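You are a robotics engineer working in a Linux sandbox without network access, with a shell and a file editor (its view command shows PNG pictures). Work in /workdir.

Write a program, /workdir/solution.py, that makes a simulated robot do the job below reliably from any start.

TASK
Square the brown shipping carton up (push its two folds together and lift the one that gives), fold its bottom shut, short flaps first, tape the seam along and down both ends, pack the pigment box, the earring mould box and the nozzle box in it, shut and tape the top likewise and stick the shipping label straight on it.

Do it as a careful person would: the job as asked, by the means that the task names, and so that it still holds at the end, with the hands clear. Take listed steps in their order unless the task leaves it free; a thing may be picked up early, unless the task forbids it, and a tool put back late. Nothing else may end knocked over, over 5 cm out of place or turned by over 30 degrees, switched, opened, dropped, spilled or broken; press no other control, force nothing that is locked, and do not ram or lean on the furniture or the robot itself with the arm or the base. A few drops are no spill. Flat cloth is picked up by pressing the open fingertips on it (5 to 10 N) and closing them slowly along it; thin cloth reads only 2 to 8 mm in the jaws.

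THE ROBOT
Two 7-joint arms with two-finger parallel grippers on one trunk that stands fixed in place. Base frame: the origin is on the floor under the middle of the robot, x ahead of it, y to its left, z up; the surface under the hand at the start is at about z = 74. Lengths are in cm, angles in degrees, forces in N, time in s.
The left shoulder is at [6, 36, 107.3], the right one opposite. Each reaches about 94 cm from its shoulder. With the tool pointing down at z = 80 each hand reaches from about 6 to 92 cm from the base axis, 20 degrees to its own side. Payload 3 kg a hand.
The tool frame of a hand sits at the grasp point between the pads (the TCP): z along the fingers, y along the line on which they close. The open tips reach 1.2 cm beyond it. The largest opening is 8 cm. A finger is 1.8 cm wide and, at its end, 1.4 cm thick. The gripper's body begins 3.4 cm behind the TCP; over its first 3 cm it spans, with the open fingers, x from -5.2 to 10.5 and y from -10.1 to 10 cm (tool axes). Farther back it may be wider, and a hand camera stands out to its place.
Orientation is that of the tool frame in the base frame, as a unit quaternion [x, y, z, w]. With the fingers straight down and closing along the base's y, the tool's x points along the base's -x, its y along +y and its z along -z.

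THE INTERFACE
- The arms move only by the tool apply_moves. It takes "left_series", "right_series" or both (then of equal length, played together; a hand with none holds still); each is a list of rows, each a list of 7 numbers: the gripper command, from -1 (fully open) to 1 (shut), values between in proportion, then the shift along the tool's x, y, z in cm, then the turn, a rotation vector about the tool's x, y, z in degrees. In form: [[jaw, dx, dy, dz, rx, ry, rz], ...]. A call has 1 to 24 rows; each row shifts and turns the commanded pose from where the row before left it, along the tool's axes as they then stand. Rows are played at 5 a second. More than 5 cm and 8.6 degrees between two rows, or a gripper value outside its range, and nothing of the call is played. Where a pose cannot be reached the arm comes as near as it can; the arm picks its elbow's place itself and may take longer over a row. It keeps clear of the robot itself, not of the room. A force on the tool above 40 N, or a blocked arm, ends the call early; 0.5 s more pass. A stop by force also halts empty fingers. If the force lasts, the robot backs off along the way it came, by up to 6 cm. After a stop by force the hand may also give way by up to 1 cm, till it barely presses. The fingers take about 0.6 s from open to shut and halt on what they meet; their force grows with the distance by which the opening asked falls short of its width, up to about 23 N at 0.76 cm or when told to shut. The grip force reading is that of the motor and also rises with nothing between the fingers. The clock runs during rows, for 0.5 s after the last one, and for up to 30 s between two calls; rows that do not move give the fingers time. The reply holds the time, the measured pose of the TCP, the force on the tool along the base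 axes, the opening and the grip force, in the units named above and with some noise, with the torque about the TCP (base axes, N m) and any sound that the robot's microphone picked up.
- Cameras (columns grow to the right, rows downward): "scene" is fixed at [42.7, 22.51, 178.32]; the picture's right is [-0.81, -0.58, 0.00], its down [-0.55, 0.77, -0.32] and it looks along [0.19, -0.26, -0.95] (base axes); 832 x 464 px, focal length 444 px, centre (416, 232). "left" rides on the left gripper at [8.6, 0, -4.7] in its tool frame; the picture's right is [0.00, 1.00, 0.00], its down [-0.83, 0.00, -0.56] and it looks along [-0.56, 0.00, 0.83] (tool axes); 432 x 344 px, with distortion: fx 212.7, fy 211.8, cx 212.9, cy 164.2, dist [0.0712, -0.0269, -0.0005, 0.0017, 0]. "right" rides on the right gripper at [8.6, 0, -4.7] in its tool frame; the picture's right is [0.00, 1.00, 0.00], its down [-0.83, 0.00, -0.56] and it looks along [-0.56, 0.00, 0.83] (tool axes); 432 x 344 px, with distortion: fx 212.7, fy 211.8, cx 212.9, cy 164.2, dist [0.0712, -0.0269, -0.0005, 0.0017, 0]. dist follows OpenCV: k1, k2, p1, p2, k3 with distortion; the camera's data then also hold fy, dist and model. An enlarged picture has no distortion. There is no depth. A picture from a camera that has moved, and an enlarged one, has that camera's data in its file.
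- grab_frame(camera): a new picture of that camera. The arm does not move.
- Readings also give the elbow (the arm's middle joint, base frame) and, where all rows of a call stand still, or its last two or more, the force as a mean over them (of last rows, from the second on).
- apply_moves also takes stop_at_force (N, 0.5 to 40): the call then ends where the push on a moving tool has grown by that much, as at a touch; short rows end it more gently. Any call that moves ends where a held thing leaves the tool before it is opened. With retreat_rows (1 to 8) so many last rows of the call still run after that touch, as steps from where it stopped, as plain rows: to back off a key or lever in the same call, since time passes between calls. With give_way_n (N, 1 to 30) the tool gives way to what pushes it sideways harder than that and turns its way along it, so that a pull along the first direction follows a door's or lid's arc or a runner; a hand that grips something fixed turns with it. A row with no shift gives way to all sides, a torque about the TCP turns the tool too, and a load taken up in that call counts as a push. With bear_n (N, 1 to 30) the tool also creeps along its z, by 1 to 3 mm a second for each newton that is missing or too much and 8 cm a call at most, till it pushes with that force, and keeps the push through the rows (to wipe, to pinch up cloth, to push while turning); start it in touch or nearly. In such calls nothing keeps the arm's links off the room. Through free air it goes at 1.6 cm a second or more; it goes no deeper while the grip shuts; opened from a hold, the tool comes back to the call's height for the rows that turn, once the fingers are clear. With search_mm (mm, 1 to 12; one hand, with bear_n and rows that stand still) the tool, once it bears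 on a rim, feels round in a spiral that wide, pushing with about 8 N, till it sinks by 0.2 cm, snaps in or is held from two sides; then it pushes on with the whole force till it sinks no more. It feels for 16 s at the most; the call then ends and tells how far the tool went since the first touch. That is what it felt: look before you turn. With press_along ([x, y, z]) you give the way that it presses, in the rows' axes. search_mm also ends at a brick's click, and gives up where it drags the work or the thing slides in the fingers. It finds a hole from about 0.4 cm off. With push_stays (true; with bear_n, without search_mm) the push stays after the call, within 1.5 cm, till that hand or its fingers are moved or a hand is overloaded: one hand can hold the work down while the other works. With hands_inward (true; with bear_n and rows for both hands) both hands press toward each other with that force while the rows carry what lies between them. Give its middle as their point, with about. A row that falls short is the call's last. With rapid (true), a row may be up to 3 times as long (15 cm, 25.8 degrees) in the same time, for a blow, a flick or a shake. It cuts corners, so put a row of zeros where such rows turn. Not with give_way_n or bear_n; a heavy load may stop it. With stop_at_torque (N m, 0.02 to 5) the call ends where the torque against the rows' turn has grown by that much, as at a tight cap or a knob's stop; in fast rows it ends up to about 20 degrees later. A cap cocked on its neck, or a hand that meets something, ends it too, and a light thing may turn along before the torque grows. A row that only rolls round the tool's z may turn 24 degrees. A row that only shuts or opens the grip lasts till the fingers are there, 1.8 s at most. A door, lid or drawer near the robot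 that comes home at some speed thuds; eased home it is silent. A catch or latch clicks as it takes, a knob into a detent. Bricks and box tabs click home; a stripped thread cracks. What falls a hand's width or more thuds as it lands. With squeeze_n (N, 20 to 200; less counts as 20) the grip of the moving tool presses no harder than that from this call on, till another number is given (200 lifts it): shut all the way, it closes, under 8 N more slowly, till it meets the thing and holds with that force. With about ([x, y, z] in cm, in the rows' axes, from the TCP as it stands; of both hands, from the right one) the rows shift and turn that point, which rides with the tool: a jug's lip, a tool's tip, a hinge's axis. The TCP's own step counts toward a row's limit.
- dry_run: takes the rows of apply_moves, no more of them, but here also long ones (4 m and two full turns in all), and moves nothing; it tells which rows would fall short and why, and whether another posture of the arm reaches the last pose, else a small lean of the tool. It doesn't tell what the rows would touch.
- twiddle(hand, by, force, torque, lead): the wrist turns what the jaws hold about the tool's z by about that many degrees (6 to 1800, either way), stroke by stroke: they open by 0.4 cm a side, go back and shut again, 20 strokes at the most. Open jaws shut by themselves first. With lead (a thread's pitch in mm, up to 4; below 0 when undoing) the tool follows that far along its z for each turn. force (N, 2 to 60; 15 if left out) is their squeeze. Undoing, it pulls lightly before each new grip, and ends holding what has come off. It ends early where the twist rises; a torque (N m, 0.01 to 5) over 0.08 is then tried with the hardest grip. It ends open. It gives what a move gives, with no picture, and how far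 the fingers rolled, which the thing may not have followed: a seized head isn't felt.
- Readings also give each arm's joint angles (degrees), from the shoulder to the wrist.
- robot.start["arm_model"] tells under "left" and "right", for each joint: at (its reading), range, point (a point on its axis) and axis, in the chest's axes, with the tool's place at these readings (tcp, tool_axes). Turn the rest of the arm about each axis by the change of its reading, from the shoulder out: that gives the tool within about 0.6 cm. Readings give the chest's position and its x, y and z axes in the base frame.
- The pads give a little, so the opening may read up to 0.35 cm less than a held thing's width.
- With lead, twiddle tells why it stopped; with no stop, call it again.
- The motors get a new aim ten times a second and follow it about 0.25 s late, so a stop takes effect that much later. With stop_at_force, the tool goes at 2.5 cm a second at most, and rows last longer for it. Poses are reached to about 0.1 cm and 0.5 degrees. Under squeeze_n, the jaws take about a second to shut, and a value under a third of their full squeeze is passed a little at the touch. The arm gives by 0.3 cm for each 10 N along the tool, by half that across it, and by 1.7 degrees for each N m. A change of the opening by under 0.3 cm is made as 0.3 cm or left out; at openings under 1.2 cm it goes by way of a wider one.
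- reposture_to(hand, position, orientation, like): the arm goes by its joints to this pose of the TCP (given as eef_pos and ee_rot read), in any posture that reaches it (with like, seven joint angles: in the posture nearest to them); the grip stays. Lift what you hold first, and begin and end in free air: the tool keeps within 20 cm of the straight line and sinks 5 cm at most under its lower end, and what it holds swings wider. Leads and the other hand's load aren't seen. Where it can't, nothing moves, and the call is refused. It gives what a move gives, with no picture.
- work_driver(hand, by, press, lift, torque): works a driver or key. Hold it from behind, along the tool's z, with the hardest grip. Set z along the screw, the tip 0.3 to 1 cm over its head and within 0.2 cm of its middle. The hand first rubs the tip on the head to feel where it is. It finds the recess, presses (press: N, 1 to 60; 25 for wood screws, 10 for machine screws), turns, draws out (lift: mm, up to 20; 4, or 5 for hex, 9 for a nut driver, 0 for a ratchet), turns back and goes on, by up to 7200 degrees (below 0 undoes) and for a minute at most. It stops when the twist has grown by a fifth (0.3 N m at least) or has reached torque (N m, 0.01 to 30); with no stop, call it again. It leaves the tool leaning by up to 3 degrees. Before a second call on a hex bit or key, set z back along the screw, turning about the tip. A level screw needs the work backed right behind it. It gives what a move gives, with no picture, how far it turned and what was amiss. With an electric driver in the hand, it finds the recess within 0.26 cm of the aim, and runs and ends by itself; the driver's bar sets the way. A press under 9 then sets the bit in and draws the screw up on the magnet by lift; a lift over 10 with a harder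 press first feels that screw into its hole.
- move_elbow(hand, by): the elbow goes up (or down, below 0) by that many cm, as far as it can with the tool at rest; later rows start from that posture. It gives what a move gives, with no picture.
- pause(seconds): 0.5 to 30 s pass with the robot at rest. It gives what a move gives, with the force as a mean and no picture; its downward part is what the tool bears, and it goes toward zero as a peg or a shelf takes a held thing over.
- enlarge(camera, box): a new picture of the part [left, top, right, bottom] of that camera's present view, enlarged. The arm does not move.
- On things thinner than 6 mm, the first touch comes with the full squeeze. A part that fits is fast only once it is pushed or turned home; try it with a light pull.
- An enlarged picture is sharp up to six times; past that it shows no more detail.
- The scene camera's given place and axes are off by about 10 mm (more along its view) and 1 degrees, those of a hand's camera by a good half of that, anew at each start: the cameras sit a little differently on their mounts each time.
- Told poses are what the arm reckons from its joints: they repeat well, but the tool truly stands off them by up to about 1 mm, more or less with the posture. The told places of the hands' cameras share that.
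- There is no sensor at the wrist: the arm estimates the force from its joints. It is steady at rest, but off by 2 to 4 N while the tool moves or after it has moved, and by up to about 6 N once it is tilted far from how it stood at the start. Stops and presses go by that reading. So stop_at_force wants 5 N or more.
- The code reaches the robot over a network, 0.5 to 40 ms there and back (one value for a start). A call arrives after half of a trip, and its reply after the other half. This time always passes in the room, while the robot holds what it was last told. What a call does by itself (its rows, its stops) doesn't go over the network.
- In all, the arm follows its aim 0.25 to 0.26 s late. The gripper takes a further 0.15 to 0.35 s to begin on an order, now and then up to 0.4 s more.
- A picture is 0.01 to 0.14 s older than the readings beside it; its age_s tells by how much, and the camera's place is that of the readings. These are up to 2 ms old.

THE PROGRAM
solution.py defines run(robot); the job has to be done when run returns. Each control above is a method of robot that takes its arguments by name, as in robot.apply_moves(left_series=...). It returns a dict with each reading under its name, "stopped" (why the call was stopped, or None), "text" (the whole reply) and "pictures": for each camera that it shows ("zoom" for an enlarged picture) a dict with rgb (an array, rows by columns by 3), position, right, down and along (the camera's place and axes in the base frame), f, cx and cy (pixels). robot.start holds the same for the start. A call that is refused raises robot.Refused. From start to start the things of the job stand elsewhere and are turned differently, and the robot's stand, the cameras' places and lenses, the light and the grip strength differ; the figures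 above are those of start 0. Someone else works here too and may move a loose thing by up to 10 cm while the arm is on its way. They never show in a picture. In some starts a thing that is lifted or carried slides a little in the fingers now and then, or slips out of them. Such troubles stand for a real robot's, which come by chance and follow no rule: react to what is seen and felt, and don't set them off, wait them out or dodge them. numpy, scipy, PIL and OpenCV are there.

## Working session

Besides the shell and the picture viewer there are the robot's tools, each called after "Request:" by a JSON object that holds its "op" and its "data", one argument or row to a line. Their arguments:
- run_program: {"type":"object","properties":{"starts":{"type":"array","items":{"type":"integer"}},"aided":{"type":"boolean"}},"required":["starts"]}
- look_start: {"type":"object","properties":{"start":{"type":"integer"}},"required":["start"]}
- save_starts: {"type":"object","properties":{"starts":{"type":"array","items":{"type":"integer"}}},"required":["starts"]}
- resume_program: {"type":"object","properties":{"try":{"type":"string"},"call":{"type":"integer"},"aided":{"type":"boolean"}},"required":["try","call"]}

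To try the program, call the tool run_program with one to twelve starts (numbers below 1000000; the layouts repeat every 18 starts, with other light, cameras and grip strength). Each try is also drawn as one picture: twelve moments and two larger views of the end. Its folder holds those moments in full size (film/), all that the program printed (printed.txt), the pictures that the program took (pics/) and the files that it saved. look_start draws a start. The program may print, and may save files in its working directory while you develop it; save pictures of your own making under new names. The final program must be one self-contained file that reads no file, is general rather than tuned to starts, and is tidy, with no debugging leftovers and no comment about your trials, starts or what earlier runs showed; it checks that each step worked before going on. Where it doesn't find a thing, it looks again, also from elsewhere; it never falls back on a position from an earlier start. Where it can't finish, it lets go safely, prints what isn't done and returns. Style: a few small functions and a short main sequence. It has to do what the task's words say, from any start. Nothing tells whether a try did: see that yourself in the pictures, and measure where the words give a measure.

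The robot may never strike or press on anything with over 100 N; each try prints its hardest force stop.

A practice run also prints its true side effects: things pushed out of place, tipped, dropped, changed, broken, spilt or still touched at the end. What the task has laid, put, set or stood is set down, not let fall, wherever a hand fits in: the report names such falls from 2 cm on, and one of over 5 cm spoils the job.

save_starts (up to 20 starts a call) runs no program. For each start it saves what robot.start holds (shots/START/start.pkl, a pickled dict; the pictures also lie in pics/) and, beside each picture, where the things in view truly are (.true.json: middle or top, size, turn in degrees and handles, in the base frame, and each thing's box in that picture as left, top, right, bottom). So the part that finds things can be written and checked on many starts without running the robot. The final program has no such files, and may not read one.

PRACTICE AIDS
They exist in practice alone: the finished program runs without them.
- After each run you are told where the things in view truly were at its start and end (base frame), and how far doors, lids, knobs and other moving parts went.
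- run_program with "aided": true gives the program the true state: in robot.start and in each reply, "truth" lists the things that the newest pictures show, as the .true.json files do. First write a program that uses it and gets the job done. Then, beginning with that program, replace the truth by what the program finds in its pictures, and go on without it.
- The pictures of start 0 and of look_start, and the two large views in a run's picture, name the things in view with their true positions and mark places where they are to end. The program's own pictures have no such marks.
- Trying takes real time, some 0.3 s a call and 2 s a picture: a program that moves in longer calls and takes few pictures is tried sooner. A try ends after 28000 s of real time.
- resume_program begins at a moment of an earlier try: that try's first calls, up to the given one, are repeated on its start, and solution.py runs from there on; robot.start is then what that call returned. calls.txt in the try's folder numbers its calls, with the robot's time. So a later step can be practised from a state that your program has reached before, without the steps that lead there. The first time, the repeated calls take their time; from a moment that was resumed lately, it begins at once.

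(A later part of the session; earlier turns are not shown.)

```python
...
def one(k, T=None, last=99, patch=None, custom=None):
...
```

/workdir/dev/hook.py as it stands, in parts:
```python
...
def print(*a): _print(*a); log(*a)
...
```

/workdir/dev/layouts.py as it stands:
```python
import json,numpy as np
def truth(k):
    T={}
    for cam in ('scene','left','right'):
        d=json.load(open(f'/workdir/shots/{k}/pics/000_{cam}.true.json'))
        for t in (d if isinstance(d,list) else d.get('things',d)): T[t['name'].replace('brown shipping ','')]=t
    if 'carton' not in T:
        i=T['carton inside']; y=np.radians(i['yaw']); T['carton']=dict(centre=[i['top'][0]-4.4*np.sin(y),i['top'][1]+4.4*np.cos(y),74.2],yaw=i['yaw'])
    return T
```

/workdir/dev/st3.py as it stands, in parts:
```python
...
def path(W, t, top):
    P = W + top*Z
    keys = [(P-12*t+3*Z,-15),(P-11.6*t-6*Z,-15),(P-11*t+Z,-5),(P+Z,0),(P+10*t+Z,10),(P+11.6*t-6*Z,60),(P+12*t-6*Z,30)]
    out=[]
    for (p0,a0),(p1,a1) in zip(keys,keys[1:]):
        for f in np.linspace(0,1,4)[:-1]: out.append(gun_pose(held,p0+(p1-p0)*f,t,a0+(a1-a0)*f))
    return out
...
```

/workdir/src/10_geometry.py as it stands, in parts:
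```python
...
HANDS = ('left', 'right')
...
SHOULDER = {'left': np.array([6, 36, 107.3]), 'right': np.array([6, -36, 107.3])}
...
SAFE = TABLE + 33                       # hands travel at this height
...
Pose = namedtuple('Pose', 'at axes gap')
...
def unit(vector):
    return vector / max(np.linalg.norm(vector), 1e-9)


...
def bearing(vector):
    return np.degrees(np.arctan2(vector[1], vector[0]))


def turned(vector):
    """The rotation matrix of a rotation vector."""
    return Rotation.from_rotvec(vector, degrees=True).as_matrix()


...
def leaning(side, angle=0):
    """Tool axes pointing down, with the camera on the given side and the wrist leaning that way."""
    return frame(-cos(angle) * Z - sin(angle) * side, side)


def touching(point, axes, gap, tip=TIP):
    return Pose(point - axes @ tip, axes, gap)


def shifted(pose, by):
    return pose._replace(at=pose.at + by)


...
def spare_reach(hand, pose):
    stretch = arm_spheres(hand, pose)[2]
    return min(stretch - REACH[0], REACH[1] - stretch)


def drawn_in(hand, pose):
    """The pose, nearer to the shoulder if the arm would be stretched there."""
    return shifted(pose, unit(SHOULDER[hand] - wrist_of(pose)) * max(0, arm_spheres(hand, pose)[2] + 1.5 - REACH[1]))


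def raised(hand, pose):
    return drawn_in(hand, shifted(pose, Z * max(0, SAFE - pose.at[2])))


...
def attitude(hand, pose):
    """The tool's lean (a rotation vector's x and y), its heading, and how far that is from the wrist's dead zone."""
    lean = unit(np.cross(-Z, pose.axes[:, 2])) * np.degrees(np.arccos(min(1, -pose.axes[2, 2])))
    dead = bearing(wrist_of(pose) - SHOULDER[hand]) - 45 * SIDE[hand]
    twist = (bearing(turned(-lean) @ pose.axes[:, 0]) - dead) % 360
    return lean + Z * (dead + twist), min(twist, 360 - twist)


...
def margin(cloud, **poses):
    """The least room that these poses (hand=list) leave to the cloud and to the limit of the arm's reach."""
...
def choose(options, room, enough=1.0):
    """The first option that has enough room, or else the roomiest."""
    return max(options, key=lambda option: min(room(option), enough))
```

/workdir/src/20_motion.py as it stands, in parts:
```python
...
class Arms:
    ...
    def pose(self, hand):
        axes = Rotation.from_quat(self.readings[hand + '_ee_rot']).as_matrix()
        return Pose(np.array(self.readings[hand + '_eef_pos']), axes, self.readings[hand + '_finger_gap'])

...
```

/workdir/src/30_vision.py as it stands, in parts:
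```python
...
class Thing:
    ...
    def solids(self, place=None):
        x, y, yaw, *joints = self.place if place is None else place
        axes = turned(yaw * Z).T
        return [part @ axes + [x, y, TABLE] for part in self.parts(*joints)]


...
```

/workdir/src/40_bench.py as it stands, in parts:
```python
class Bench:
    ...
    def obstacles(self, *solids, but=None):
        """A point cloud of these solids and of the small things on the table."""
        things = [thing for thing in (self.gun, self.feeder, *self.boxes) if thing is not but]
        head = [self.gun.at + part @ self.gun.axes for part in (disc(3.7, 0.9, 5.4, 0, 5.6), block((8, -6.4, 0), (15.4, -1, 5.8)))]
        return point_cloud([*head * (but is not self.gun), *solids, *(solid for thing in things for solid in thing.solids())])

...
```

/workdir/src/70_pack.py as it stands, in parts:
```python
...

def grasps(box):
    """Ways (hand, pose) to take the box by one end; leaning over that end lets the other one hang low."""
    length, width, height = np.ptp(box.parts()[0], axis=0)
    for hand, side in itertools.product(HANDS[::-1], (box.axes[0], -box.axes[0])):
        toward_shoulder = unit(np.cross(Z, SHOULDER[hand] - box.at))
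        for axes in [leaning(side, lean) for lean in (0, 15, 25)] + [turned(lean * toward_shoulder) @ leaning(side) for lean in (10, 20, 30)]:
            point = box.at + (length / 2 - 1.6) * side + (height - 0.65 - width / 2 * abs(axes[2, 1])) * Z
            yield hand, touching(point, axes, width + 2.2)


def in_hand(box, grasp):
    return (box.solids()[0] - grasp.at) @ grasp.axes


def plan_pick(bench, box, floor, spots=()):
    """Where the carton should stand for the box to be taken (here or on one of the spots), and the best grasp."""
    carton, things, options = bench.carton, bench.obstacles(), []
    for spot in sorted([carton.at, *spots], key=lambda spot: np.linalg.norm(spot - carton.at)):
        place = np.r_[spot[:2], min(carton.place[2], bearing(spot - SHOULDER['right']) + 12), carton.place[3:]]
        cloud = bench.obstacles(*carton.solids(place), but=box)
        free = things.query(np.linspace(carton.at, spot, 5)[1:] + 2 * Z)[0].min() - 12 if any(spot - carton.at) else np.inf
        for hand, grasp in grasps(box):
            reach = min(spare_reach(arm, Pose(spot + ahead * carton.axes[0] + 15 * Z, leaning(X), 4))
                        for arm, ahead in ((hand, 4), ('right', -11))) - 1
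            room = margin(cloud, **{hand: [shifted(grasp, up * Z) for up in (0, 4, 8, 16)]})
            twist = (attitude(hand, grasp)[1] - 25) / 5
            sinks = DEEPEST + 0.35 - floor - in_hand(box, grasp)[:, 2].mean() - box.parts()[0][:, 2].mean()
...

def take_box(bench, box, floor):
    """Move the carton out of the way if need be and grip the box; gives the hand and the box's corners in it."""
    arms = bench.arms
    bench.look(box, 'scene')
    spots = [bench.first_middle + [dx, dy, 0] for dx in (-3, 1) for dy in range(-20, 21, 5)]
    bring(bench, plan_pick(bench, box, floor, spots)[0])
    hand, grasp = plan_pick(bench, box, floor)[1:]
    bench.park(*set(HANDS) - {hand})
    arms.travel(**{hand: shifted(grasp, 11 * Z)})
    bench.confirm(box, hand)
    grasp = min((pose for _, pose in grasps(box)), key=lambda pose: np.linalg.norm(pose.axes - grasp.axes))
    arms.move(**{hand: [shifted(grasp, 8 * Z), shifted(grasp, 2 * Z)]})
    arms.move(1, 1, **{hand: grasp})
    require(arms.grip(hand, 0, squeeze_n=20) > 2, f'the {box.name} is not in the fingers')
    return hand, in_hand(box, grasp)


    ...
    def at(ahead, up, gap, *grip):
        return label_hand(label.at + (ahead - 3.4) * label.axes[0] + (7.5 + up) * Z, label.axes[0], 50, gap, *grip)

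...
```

View /workdir/runs/101_start6/film.png

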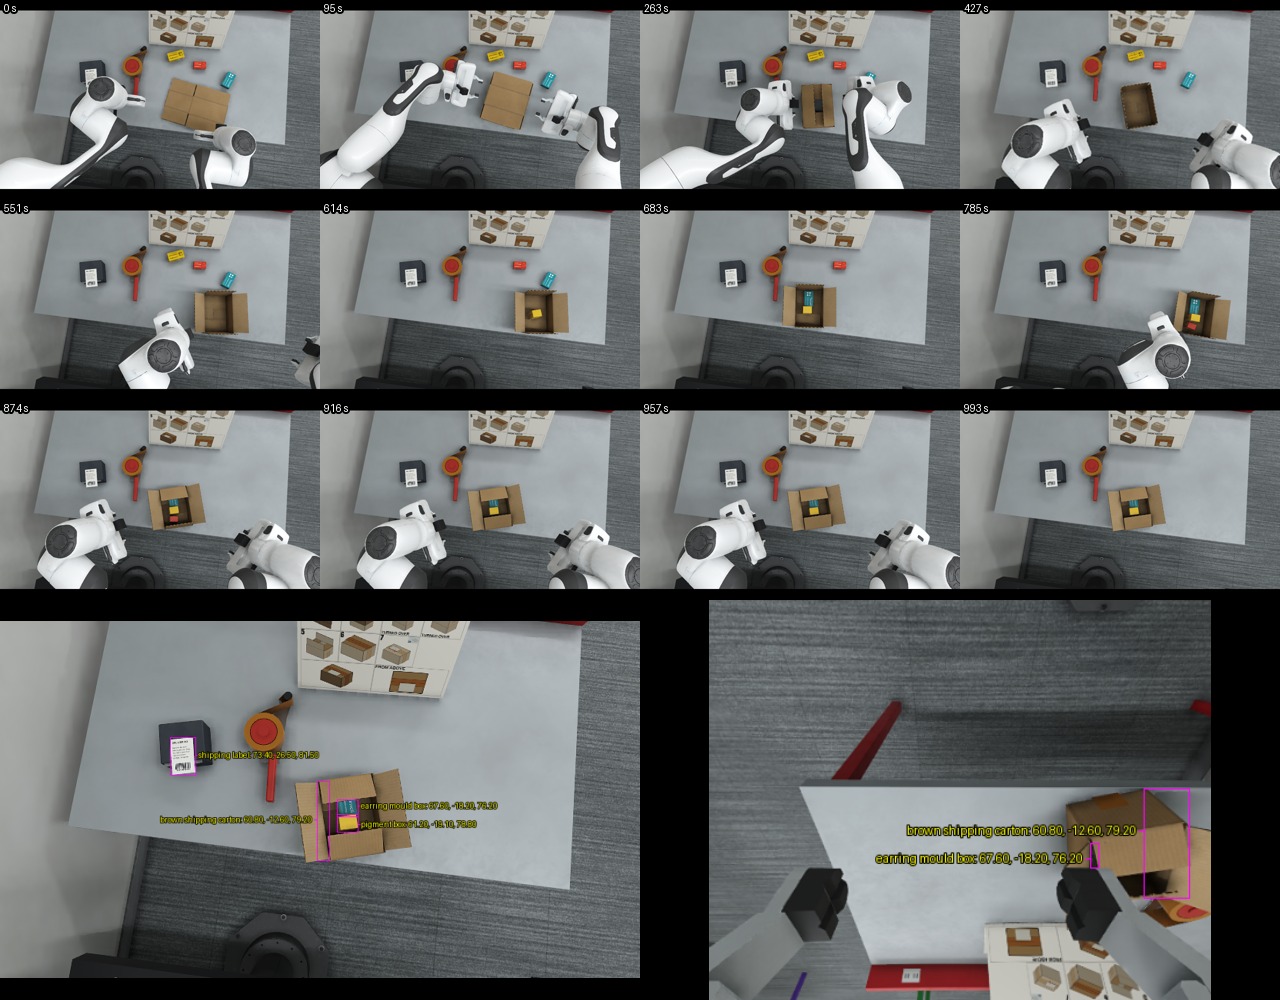

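```bash
cd /workdir; grep -H "lower_into" runs/0[789]*/log.txt runs/101*/log.txt | cut -c1-110; cat dev/ghost.py
```

```text
runs/071_start4/log.txt:   . 327 lower_into:992 r[ 0  2 10]
runs/071_start4/log.txt:   . 351 lower_into:992 r[-3  1 12]
runs/071_start4/log.txt:   . 375 lower_into:992 r[-2  0  7]
runs/080_start2/log.txt:   . 280 lower_into:1057 r[-3  0  9]
runs/080_start2/log.txt:   . 308 lower_into:1057 r[-4 -1 13]
runs/083_start0/log.txt:   . 281 lower_into:1065 r[1 2 7]
runs/083_start0/log.txt:   . 308 lower_into:1065 r[-2  0 11]
runs/083_start0/log.txt:   . 337 lower_into:1065 r[ 1  2 22]
runs/085_start3/log.txt:   . 268 lower_into:1137 r[ 0 -2 14]
runs/085_start3/log.txt:   . 350 lower_into:1137 r[-3  1 12]
runs/086_start1/log.txt:   . 359 lower_into:1148 r[ 3 -2  8]
runs/086_start1/log.txt:   . 386 lower_into:1148 r[ 0 -1 15]
runs/086_start1/log.txt:   . 414 lower_into:1148 r[ 1  1 12]
runs/086_start10/log.txt:   . 325 lower_into:1148 r[-4  0 12]
runs/086_start10/log.txt:   . 370 lower_into:1148 r[-2  0 11]
runs/086_start10/log.txt:   . 398 lower_into:1148 r[ 0 -1  6]
runs/091_start1/log.txt:   . 341 lower_into:1169 r[ 0 -1 15]
runs/091_start1/log.txt:   . 368 lower_into:1169 r[ 0  0 12]
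runs/091_start1/log.txt:   . 396 lower_into:1169 r[ 1  0 10]
runs/091_start10/log.txt:   . 363 lower_into:1169 r[ 0  0 12]
runs/091_start10/log.txt:   . 408 lower_into:1169 r[-4  2 13]
runs/091_start10/log.txt:   . 436 lower_into:1169 r[ 1  0 10]
runs/091_start17/log.txt:   . 464 lower_into:1169 l[-2 -3 12]
runs/091_start17/log.txt:   . 492 lower_into:1169 r[-2  0 13]
runs/091_start17/log.txt:   . 520 lower_into:1169 r[-2 -1  9]
runs/091_start5/log.txt:   . 347 lower_into:1169 r[-1  0  5]
runs/091_start5/log.txt:   . 374 lower_into:1169 r[-3  0 12]
runs/101_start1/log.txt:   . 343 lower_into:1240 r[ 0 -2 15]
runs/101_start1/log.txt:   . 370 lower_into:1240 r[-4 -1 15]
runs/101_start1/log.txt:   . 398 lower_into:1240 r[1 0 9]
runs/101_start10/log.txt:   . 385 lower_into:1240 r[ 2 -2 10]
runs/101_start10/log.txt:   . 429 lower_into:1240 r[-2  2 13]
runs/101_start10/log.txt:   . 457 lower_into:1240 r[2 1 5]
runs/101_start17/log.txt:   . 308 lower_into:1240 l[-2 -1 12]
runs/101_start17/log.txt:   . 336 lower_into:1240 r[-2  0 12]
runs/101_start17/log.txt:   . 364 lower_into:1240 r[0 0 9]
runs/101_start3/log.txt:   . 278 lower_into:1240 r[-2 -3 15]
runs/101_start3/log.txt:   . 324 lower_into:1240 r[-2 -1 14]
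runs/101_start3/log.txt:   . 374 lower_into:1240 r[0 0 6]
runs/101_start6/log.txt:   . 349 lower_into:1240 r[-7  1 22]
runs/101_start6/log.txt:   . 351 lower_into:1242 l[-1  5 -2]
runs/101_start6/log.txt:   . 393 lower_into:1239 r[3 0 9]
runs/101_start6/log.txt:   . 394 lower_into:1240 r[-9 -2 19]
runs/101_start6/log.txt:   . 438 lower_into:1239 r[0 0 6]
runs/101_start6/log.txt:   . 439 lower_into:1240 r[-1  0  7] stopped in row 7 (right hand): the force on the t
runs/101_start7/log.txt:   . 310 lower_into:1240 r[-1 -2 14]
runs/101_start7/log.txt:   . 376 lower_into:1240 r[ 0 -1 15]
runs/101_start7/log.txt:   . 403 lower_into:1240 r[ 1 -2  8]
"""kinematic stand-in for the whole program: python3 ghost.py [layouts]; vision is stubbed with the expected places"""
import sys, glob, pickle, inspect, numpy as np, os
from scipy.spatial.transform import Rotation as Rot
from scipy.spatial import cKDTree
from kin import ARM
from layouts import truth
import arms2
np.set_printoptions(precision=1, suppress=True, linewidth=200)
def grid(lo, hi, d=1.1): return np.stack(np.meshgrid(*[np.linspace(a, b, max(2, int((b - a) / d) + 1)) for a, b in zip(lo, hi)]), -1).reshape(-1, 3)
def shell(lo, hi):
    g = grid(lo, hi); return g[(np.isclose(g, lo) | np.isclose(g, hi)).any(1)]
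BODY = np.vstack([shell((-2.3, -10.1, -10.5), (2.3, 10.1, -3.4)), shell((-5.2, -1.8, -8.1), (-2.9, 1.8, -4.7)), shell((7.2, -1.8, -8.7), (10.8, 1.8, -5.1)), shell((2, -1.5, -10), (7.2, 1.5, -8))] +
                 [np.array([[4.6 * np.cos(a), 4.6 * np.sin(a), z] for a in np.arange(0, 6.28, .3)]) for z in np.arange(-26, -10, 1.3)])
FING = grid((-.9, 0, -3.4), (.9, 1.5, 1.2), .9)
def body(p, R, gap): return p + np.vstack([BODY, FING + [0, gap / 2, 0], -(FING + [0, gap / 2, 0]) * [1, 1, -1]]) @ R.T
def links(h, q):
    pts = ARM[h].fk(q)[2]
    return np.vstack([np.linspace(pts[1], pts[3], 6), np.linspace(pts[3], pts[5], 10)]), np.array([7] * 6 + [6.5] * 3 + [5.5] * 7)
class Fake:
    class Refused(Exception): pass
    LINKS, HANDS = 3, 1.8
    def __init__(s, k):
        st = pickle.load(open(f'/workdir/shots/{k}/start.pkl', 'rb'))
        s.q = {h: np.array(st[h + '_joint angles']) for h in ARM}; s.aim = {h: ARM[h].fk(s.q[h])[:2] for h in ARM}; s.at = dict(s.aim); s.jaw = {h: -1 for h in ARM}
        s.text = ''; s.start = dict(st, **s.reply()); s.notes = {}; s.step = 0; s.calls = 0; s.things = None; s.rows = 0
    def reply(s):
        r = dict(text=s.text + '\nheard: rip', stopped=None, time_s=0, pictures={}); s.text = ''
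        for h in ARM:
            p, R = s.at[h]; r.update({h + '_eef_pos': p, h + '_ee_rot': Rot.from_matrix(R).as_quat(), h + '_ft_force': np.zeros(3), h + '_finger_gap': max(2.2, 4 * (1 - s.jaw[h])), h + '_joint angles': s.q[h], h + '_elbow': ARM[h].fk(s.q[h])[2][3]})
        return r
    def note(s, kind, value, more=''):
        key = (s.step, s.where, kind)
        if key not in s.notes or value < s.notes[key][0]: s.notes[key] = value, more
    def check(s, moved):
        B = {h: body(*s.at[h], 4 * (1 - s.jaw[h])) for h in ARM}; L = {h: links(h, s.q[h]) for h in ARM}
        if np.linalg.norm(s.at['left'][0] - s.at['right'][0]) < 65:
            d = cKDTree(B['left']).query(B['right'], distance_upper_bound=4)[0].min()
            if d < s.HANDS: s.note('HANDS', d)
            d, n = arms2.gap(s.q['left'], s.q['right'])
            if d < s.LINKS: s.note('links', d, n)
        for h in moved:
            m = np.minimum(s.q[h] - ARM[h].lim[:, 0], ARM[h].lim[:, 1] - s.q[h])
            if s.LINKS > 5 and not s.retiring: s.note('j6' + h[0], round(s.q[h][5]), s.q[h].round().astype(int)[[0, 1, 2, 4]].tolist() if s.q[h][5] < 25 else '')
            if m[6] < 18 and not s.retiring: s.note(f'J7{h[0]}', m[6])
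            if m.min() < 3 and not s.retiring: s.note(f'limit {h[0]}{m.argmin() + 1}', m.min())
            d = min((np.linalg.norm(B[h][:, :2] - [0, 0], axis=1) - 12).min(), (np.linalg.norm(L[h][0][:, :2] - [0, 0], axis=1) - 12 - L[h][1]).min())
            if h == 'left' and L[h][0][:, 1].max() > 56: s.note('wall', 64 - L[h][0][:, 1].max())
            if h == 'right' and s.where.startswith(('lay_tape', 'tape_seam', 'lay_gun')) and s.jaw[h] > .9:
                g = s.grip; P = s.at[h][0] + (g.at + np.array([[-15.2, -1.77, 2.9], [-11, -1.77, 2.9]]) @ g.axes.T) @ s.at[h][1].T; P = np.vstack([P, s.at[h][0] + s.at[h][1] @ [9, 0, -7]])
                d = np.linalg.norm(P[:, :2] - [6, -36], axis=1).min()
                if d < 15.5: s.note('shoulder', d)
            d = (L[h][0][:, 2] - L[h][1]).min() - 74
            if d < 6: s.note('low ' + h[0], d)
            if d < 26 and s.things:
                c = s.bench.carton; key = c.place.tobytes()
                if getattr(s, 'ckey', None) != key: s.ckey, s.ctree = key, s.cloud(c.solids())
                C, r, n = arms2.spheres(h, s.q[h]); d = s.ctree.query(C)[0] - r
                if d.min() < 1: s.note(h[0] + 'arm~carton', d.min(), n[d.argmin()])
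            if B[h][:, 2].min() < 102 and s.things:
                for name, tree in s.things():
                    d = tree.query(B[h], distance_upper_bound=2)[0].min()
                    if d < 0.9: s.note(f'{h[0]}~{name}', d)
    def here(s):
        f = sys._getframe(2); s.retiring = False
        while f.f_code.co_name in ('play', 'move', '<genexpr>', 'roll', 'rise', 'travel', 'retire', 'reposture', 'grip', 'stand_back', 'park'): 
            s.retiring |= f.f_code.co_name == 'retire'; f = f.f_back
        s.where = f'{f.f_code.co_name}:{f.f_lineno}' + ('' if f.f_code.co_name != 'watch' else f'<{f.f_back.f_code.co_name}'); s.calls += 1
    def apply_moves(s, left_series=None, right_series=None, **kw):
        ser = {h: v for h, v in (('left', left_series), ('right', right_series)) if v is not None}; s.here()
        for i in range(len(next(iter(ser.values())))):
            moved = []; s.rows += 1
            for h, rows in ser.items():
                r = rows[i]; p, R = s.aim[h]; s.jaw[h] = r[0]
                if not (np.linalg.norm(r[1:4]) < 5.01 and np.linalg.norm(r[4:]) < 8.61): raise s.Refused(str(r))
                if np.abs(r[1:]).max() < 1e-6: continue
                s.aim[h] = s.at[h] = p + R @ r[1:4], R @ Rot.from_rotvec(r[4:], degrees=True).as_matrix(); moved.append(h)
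                s.q[h], e = ARM[h].ik(*s.aim[h], s.q[h], iters=25)
                if e > 0.012 and s.retiring:
                    s.aim[h] = s.at[h] = ARM[h].fk(s.q[h])[:2]; s.text += f'{h} hand out of reach: row {i + 1}'
                elif e > 0.012: s.note('SHORT ' + h[0], -30 * e, s.q[h].round().astype(int))
            if moved: s.check(moved)
            if s.text: break
        return s.reply()
    def reposture_to(s, hand, position, orientation, like=None):
        s.here(); s.aim[hand] = s.at[hand] = np.array(position), Rot.from_quat(orientation).as_matrix(); rng = np.random.default_rng(0); best = []
        for k in range(12):
            q, e = ARM[hand].ik(*s.aim[hand], np.array(like) + rng.normal(size=7) * 12 * k, iters=80, centre=0.01); best.append((e > 0.003, np.linalg.norm(q - like), q, e))
            if e < 0.003 and (k == 0 or k > 5): break
        bad, _, q, e = min(best, key=lambda b: b[:2])
        if bad: s.note('REFUSED ' + hand[0], -30 * e)
        if np.abs(q - like)[:6].max() > 90: s.note('odd ' + hand[0], 0, q.round().astype(int))
        if s.where.startswith('tape_seam'):
            P = np.array([(lambda p, R: p + R @ (s.grip.at + s.grip.axes @ [14.15, -5.05, 2.9]))(*ARM[hand].fk(x)[:2]) for x in np.linspace(s.q[hand], q, 11)]); d = P - P[0]
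            d[:, 2].min() < -1.5 and s.note('swing', d[:, 2].min())
        s.q[hand] = q; s.check([hand]); return s.reply()
    def pause(s, seconds): return s.reply()
def one(k, T=None, last=99, patch=None, custom=None):
    ns = {}; exec(compile(''.join(open(f).read() for f in sorted(glob.glob('/workdir/src/[0-9]*.py'))), 'solution', 'exec'), ns); f = Fake(k % 18); T = T or truth(k)
    b = ns['Bench'](f); seen = set(); info = []
    if 'label feeder' not in T:
        l = T['shipping label']; T['label feeder'] = dict(centre=np.array(l['centre']) + 3.6 * ns['heading'](l['yaw'] + 90), yaw=l['yaw'])
    def locate(thing, views, expected=None, within=0, **kw):
        if expected is not None: thing.place = expected.copy()
        elif thing.name not in seen and thing.name != 'label':
            t = T[{'tape gun': 'red tape gun'}.get(thing.name, thing.name)]; thing.place[:3] = *t['centre'][:2], t['yaw'] + 90 * (thing.name == 'label feeder'); seen.add(thing.name)
        return within != 1
    def require(ok, why):
        if not ok and 'could not get' in why: raise ns['Trouble'](why)
        if not ok and 'tape' not in why and 'roller' not in why: f.note('REQUIRE ' + why, 0)
    ns['Bench'].view = lambda *a: None
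    ns.update(locate=locate, require=require, search=lambda t, v, g, *a: g, mount_errors=lambda *a: b.errors, seen_inside=lambda b, box, cam: cam != 'scene', fit=lambda v, c, s, start, sp: (start, 1))
    if patch: patch(ns)
    cache = {}
    def things():
        out = []
        for t in (b.gun, b.feeder, *b.boxes):
            if t.name not in seen or (t is b.gun and 'tape' in title) or t.name in title or (t is b.feeder and 'take the label' in title): continue
            if t.name not in cache:
                S = t.solids() + ([b.gun.at + p @ b.gun.axes for p in (ns['disc'](3.7, 0.9, 5.4, 0, 5.6), ns['block']((8, -6.4, 0), (15.4, -1, 5.8)))] if t is b.gun else [])
                if t is b.feeder: S = [t.at + ns['block']((-4.8, -5.9, 0), (5.25, 5.9, 7.5)) @ t.axes, t.at + ns['block']((-8.7, -3, 7.4), (0, 3, 7.5)) @ t.axes]
                cache[t.name] = ns['point_cloud'](S)
            out.append((t.name[:4], cache[t.name]))
        return out
    f.bench = b; f.cloud = ns['point_cloud']; f.things = things; f.grip = ns['gun_grip']()
    title = ''
    if custom: return custom(ns, b, f)
    for f.step, (title, step, *args) in enumerate(ns['STEPS'][:last]):
        step(b, *args); p = b.carton.place[:3].round().astype(int).tolist()
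        if not info or info[-1][1] != p: info.append((f.step, p))
    out = [f'== {k} calls {f.calls} rows {f.rows} ' + ' '.join(f'{i}:{p}' for i, p in info).replace(', ', ',')]; by = {}
    for (i, where, kind), (v, more) in f.notes.items(): by.setdefault((i, where), []).append(f'{kind} {v:.1f} {more}'.strip())
    return '\n'.join(out + [f'   {i} {where}: ' + '; '.join(x) for (i, where), x in by.items()])
if __name__ == '__main__':
    from multiprocessing import Pool
    for text in Pool(2).imap(one, [int(a) for a in sys.argv[1:]] or range(18)): print(text, flush=True)
```

```bash
cd /workdir; cat > /tmp/e.py <<'E'
import sys; sys.path.insert(0,'dev'); from ed import sub
import re
s=open('src/70_pack.py').read()
a=s.index('def grasps(box):'); b=s.index('def take_box(')
s=s[:a]+'''def grasps(box):
    """Ways (hand, pose) to take the box by the top of its sides, the upright ones first, with the fingers off the table."""
    _, width, height = np.ptp(box.parts()[0], axis=0)
    for lean, hand, side in itertools.product((0, 8, 14, 20, 30), HANDS[::-1], (box.axes[0], -box.axes[0])):
        axes = turned(lean * unit(np.cross(Z, SHOULDER[hand] - box.at))) @ leaning(side)
        tips = height - 0.65 - width / 2 * abs(axes[2, 1])
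        if tips - (width / 2 + 2.4) * abs(axes[2, 1]) > 0.35:
            yield hand, touching(box.at + tips * Z, axes, width + 2)


def plan_pick(bench, box, spots=()):
    """Where the carton should stand for the box to be taken (here or on one of the spots), and the best grasp."""
    carton, things, options = bench.carton, bench.obstacles(), []
    for spot in sorted([carton.at, *spots], key=lambda spot: np.linalg.norm(spot - carton.at)):
        place = np.r_[spot[:2], min(carton.place[2], bearing(spot - SHOULDER['right']) + 12), carton.place[3:]]
        cloud = bench.obstacles(*carton.solids(place), but=box)
        free = things.query(np.linspace(carton.at, spot, 5)[1:] + 2 * Z)[0].min() - 12 if any(spot - carton.at) else np.inf
        for hand, grasp in grasps(box):
            reach = min(spare_reach(arm, Pose(spot + ahead * carton.axes[0] + 15 * Z, leaning(X), 4))
                        for arm, ahead in ((hand, 5), ('right', -11))) - 1
            room = margin(cloud, **{hand: [grasp, *(above(hand, grasp, up) for up in (4, 8, 16))]})
            options.append((min(free, reach, room, (attitude(hand, grasp)[1] - 25) / 5), place[:3], hand, grasp))
    return choose(options, lambda option: option[0], 0.7)[1:]


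'''+s[b:]
open('src/70_pack.py','w').write(s)
sub('70', 'def take_box(bench, box, floor):', 'def take_box(bench, box):')
sub('70', 'plan_pick(bench, box, floor, spots)[0]', 'plan_pick(bench, box, spots)[0]')
sub('70', 'plan_pick(bench, box, floor)[1:]', 'plan_pick(bench, box)[1:]')
sub('70', 'take_box(bench, box, floor)\n', 'take_box(bench, box)\n')
sub('70', 'return hand, in_hand(box, grasp)', 'return hand, (box.solids()[0] - grasp.at) @ grasp.axes')
sub('70', "{hand: shifted(grasp, 11 * Z)}", "{hand: above(hand, grasp, 11)}")
sub('70', "[shifted(grasp, 8 * Z), shifted(grasp, 2 * Z)]", "[above(hand, grasp, 8), shifted(grasp, 2 * Z)]")
sub('10', '''def raised(hand, pose):
    return drawn_in(hand, shifted(pose, Z * max(0, SAFE - pose.at[2])))
''', '''def above(hand, pose, up):
    return drawn_in(hand, shifted(pose, up * Z))


def raised(hand, pose):
    return above(hand, pose, max(0, SAFE - pose.at[2]))
''')
E
python3 /tmp/e.py; cat > dev/picks.py <<'E'
import ghost, numpy as np, sys
def go(k):
    out=[]
    def patch(ns):
        old=ns['plan_pick']; ch=ns['choose']
        def pp(bench, box, spots=()):
            got=[]
            ns['choose']=lambda o,r,e: got.append(ch(o,r,e)) or got[-1]
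            try: r=old(bench,box,spots)
            finally: ns['choose']=ch
            if not len(spots):
                g=r[2]; out.append(f"{box.name[:3]}@{box.place[:2].round().astype(int).tolist()} c{bench.carton.place[:3].round().astype(int).tolist()} {r[1][0]} lean {np.degrees(np.arccos(min(1,-g.axes[2,2]))):.0f} across {np.degrees(np.arcsin(abs(g.axes[2,1]))):.0f} m {got[-1][0]:.1f} reach {ns['spare_reach'](r[1],g):.1f}".replace(', ',','))
            return r
        ns['plan_pick']=pp
        ns['STEPS']=[s for i,s in enumerate(ns['STEPS']) if i in (0,1,2,3,10,11,12,13,14)]
    ghost.one(k,patch=patch); return f'{k} '+' | '.join(out)
if __name__=='__main__':
    from multiprocessing import Pool
    for t in Pool(2).imap(go,[int(a) for a in sys.argv[1:]] or range(18)): print(t,flush=True)
E
cd dev; OMP_NUM_THREADS=1 timeout 550 python3 picks.py
```

```text
0 pig@[82,-18] c[59,-17,18] r lean 0 across 0 m 1.3 reach 1.3 | ear@[80,-34] c[59,-17,18] r lean 0 across 0 m 4.0 reach 5.8 | noz@[77,1] c[59,-17,18] l lean 8 across 4 m 1.3 reach 2.7
1 pig@[61,-16] c[35,-4,9] r lean 0 across 0 m 3.1 reach 21.0 | ear@[62,-28] c[35,-4,9] r lean 0 across 0 m 3.1 reach 22.4 | noz@[57,-7] c[35,-4,9] r lean 0 across 0 m 2.0 reach 20.7
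2 pig@[74,-24] c[53,-9,18] r lean 0 across 0 m 1.0 reach 10.5 | ear@[62,-43] c[53,-9,18] r lean 0 across 0 m 9.5 reach 22.6 | noz@[73,-9] c[49,-9,18] r lean 0 across 0 m 1.9 reach 7.3
3 pig@[70,-4] c[61,-25,17] r lean 0 across 0 m 1.0 reach 7.9 | ear@[83,-19] c[61,-25,17] r lean 0 across 0 m 0.9 reach 0.9 | noz@[81,-4] c[61,-30,17] r lean 14 across 13 m 1.9 reach 2.0
4 pig@[83,-12] c[57,-17,18] r lean 8 across 7 m 1.3 reach 1.6 | ear@[85,-32] c[57,-17,18] r lean 8 across 2 m 2.6 reach 2.6 | noz@[79,-2] c[57,-17,18] l lean 14 across 9 m 1.4 reach 1.4
5 pig@[81,-18] c[60,-23,18] r lean 0 across 0 m 1.5 reach 2.4 | ear@[82,-32] c[60,-18,18] r lean 0 across 0 m 2.8 reach 2.8 | noz@[86,-9] c[60,-33,15] r lean 20 across 13 m 1.0 reach 1.0
6 pig@[93,-17] c[63,-19,16] r lean 20 across 20 m -3.3 reach -3.3 | ear@[83,-48] c[63,-19,16] r lean 0 across 0 m 1.8 reach 1.8 | noz@[89,-31] c[67,-16,16] r lean 14 across 14 m 0.6 reach 0.6
7 pig@[76,-23] c[53,-18,18] r lean 0 across 0 m 1.0 reach 8.5 | ear@[78,4] c[53,-18,18] l lean 0 across 0 m 0.3 reach 0.4 | noz@[71,7] c[53,-18,18] r lean 0 across 0 m 1.4 reach 1.4
8 pig@[78,-14] c[56,-18,18] r lean 0 across 0 m 1.4 reach 4.1 | ear@[79,-26] c[56,-18,18] r lean 0 across 0 m 1.1 reach 5.6 | noz@[77,-5] c[56,-18,18] r lean 0 across 0 m 1.6 reach 1.6
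9 pig@[77,-18] c[57,-16,18] r lean 0 across 0 m 0.7 reach 6.1 | ear@[81,-6] c[57,-16,18] r lean 8 across 3 m 0.7 reach 1.5 | noz@[68,1] c[53,-17,18] r lean 0 across 0 m 0.9 reach 7.0
10 pig@[59,-9] c[53,-36,12] r lean 0 across 0 m 4.0 reach 20.2 | ear@[75,-19] c[53,-36,12] r lean 0 across 0 m 4.2 reach 8.1 | noz@[72,-4] c[53,-36,12] r lean 0 across 0 m 2.2 reach 6.0
11 pig@[77,-22] c[53,-18,18] r lean 0 across 0 m 1.0 reach 7.4 | ear@[76,-34] c[53,-18,18] r lean 0 across 0 m 1.8 reach 9.2 | noz@[79,-3] c[53,-18,18] r lean 8 across 7 m 2.0 reach 2.0
12 pig@[78,-12] c[53,-18,18] r lean 0 across 0 m 3.6 reach 3.8 | ear@[72,-26] c[49,-18,18] r lean 0 across 0 m 1.5 reach 12.6 | noz@[76,0] c[49,-18,18] l lean 0 across 0 m 0.8 reach 0.8
13 pig@[79,-19] c[54,-17,18] r lean 0 across 0 m 2.7 reach 4.2 | ear@[79,-44] c[54,-17,18] r lean 0 across 0 m 5.6 reach 5.6 | noz@[68,-1] c[54,-22,18] r lean 0 across 0 m 0.9 reach 8.5
14 pig@[83,-34] c[58,-18,18] r lean 0 across 0 m 2.8 reach 2.8 | ear@[78,-49] c[58,-18,18] r lean 0 across 0 m 6.4 reach 6.4 | noz@[86,-12] c[58,-33,15] r lean 20 across 16 m 1.5 reach 1.5
15 pig@[74,-8] c[54,-12,18] r lean 0 across 0 m 1.8 reach 5.8 | ear@[70,-24] c[48,-10,18] r lean 0 across 0 m 3.5 reach 14.4 | noz@[75,4] c[48,-10,18] l lean 0 across 0 m 2.0 reach 3.7
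16 pig@[82,-12] c[56,-17,18] r lean 8 across 5 m 1.4 reach 2.5 | ear@[80,-43] c[56,-17,18] r lean 0 across 0 m 3.2 reach 5.2 | noz@[78,-31] c[56,-17,18] r lean 0 across 0 m 0.9 reach 7.5
17 pig@[69,-4] c[50,-12,18] r lean 0 across 0 m 1.0 reach 8.3 | ear@[68,-20] c[46,-14,18] r lean 0 across 0 m 1.2 reach 15.4 | noz@[64,10] c[46,-14,18] r lean 0 across 0 m 1.3 reach 5.2
```

```bash
cd /workdir/runs/101_start3; sed -n '/== 13/,/== 14/p' log.txt | cut -c1-150; python3 -c "
import cv2,numpy as np
cv2.imwrite('/tmp/a.png',np.vstack([cv2.imread('L%03d.jpg'%n) for n in (45,51,61)]))"
```

```text
== 13 pack the earring mould box call 289 t 486
  inside earring scene 0.0
  L37 earring q0.87 [ 83 -19  75] err [ 0.24 -0.13 -0.62] 
  L38 carton q0.91 [ 62 -21  11  90 -52   1 -53  24] err [-0.03 -0.11 -0.92] BTF=-53 FTF=-53
  L39 carton q0.92 [ 61 -46   2  90 -51   3 -51  24] err [ 0.2  -0.04 -0.24] BTF=-53 FTF=-53
  L40 earring q1.00 [ 83 -19  76] err [ 0.08  0.06 -0.02] 
  L41 carton q0.82 [ 61 -46   2  90 -44  12 -52  24] err [-0.08 -0.09  0.02] BTF=-53 FTF=-53
   . 324 lower_into:1240 r[-2 -1 14]
  inside earring right 37.1
  L42 carton q0.89 [ 61 -46   1  91 -50   2 -52  23] err [ 0.22 -0.04 -0.64] BTF=-53 FTF=-53
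== 14 pack the nozzle box call 334 t 563
```

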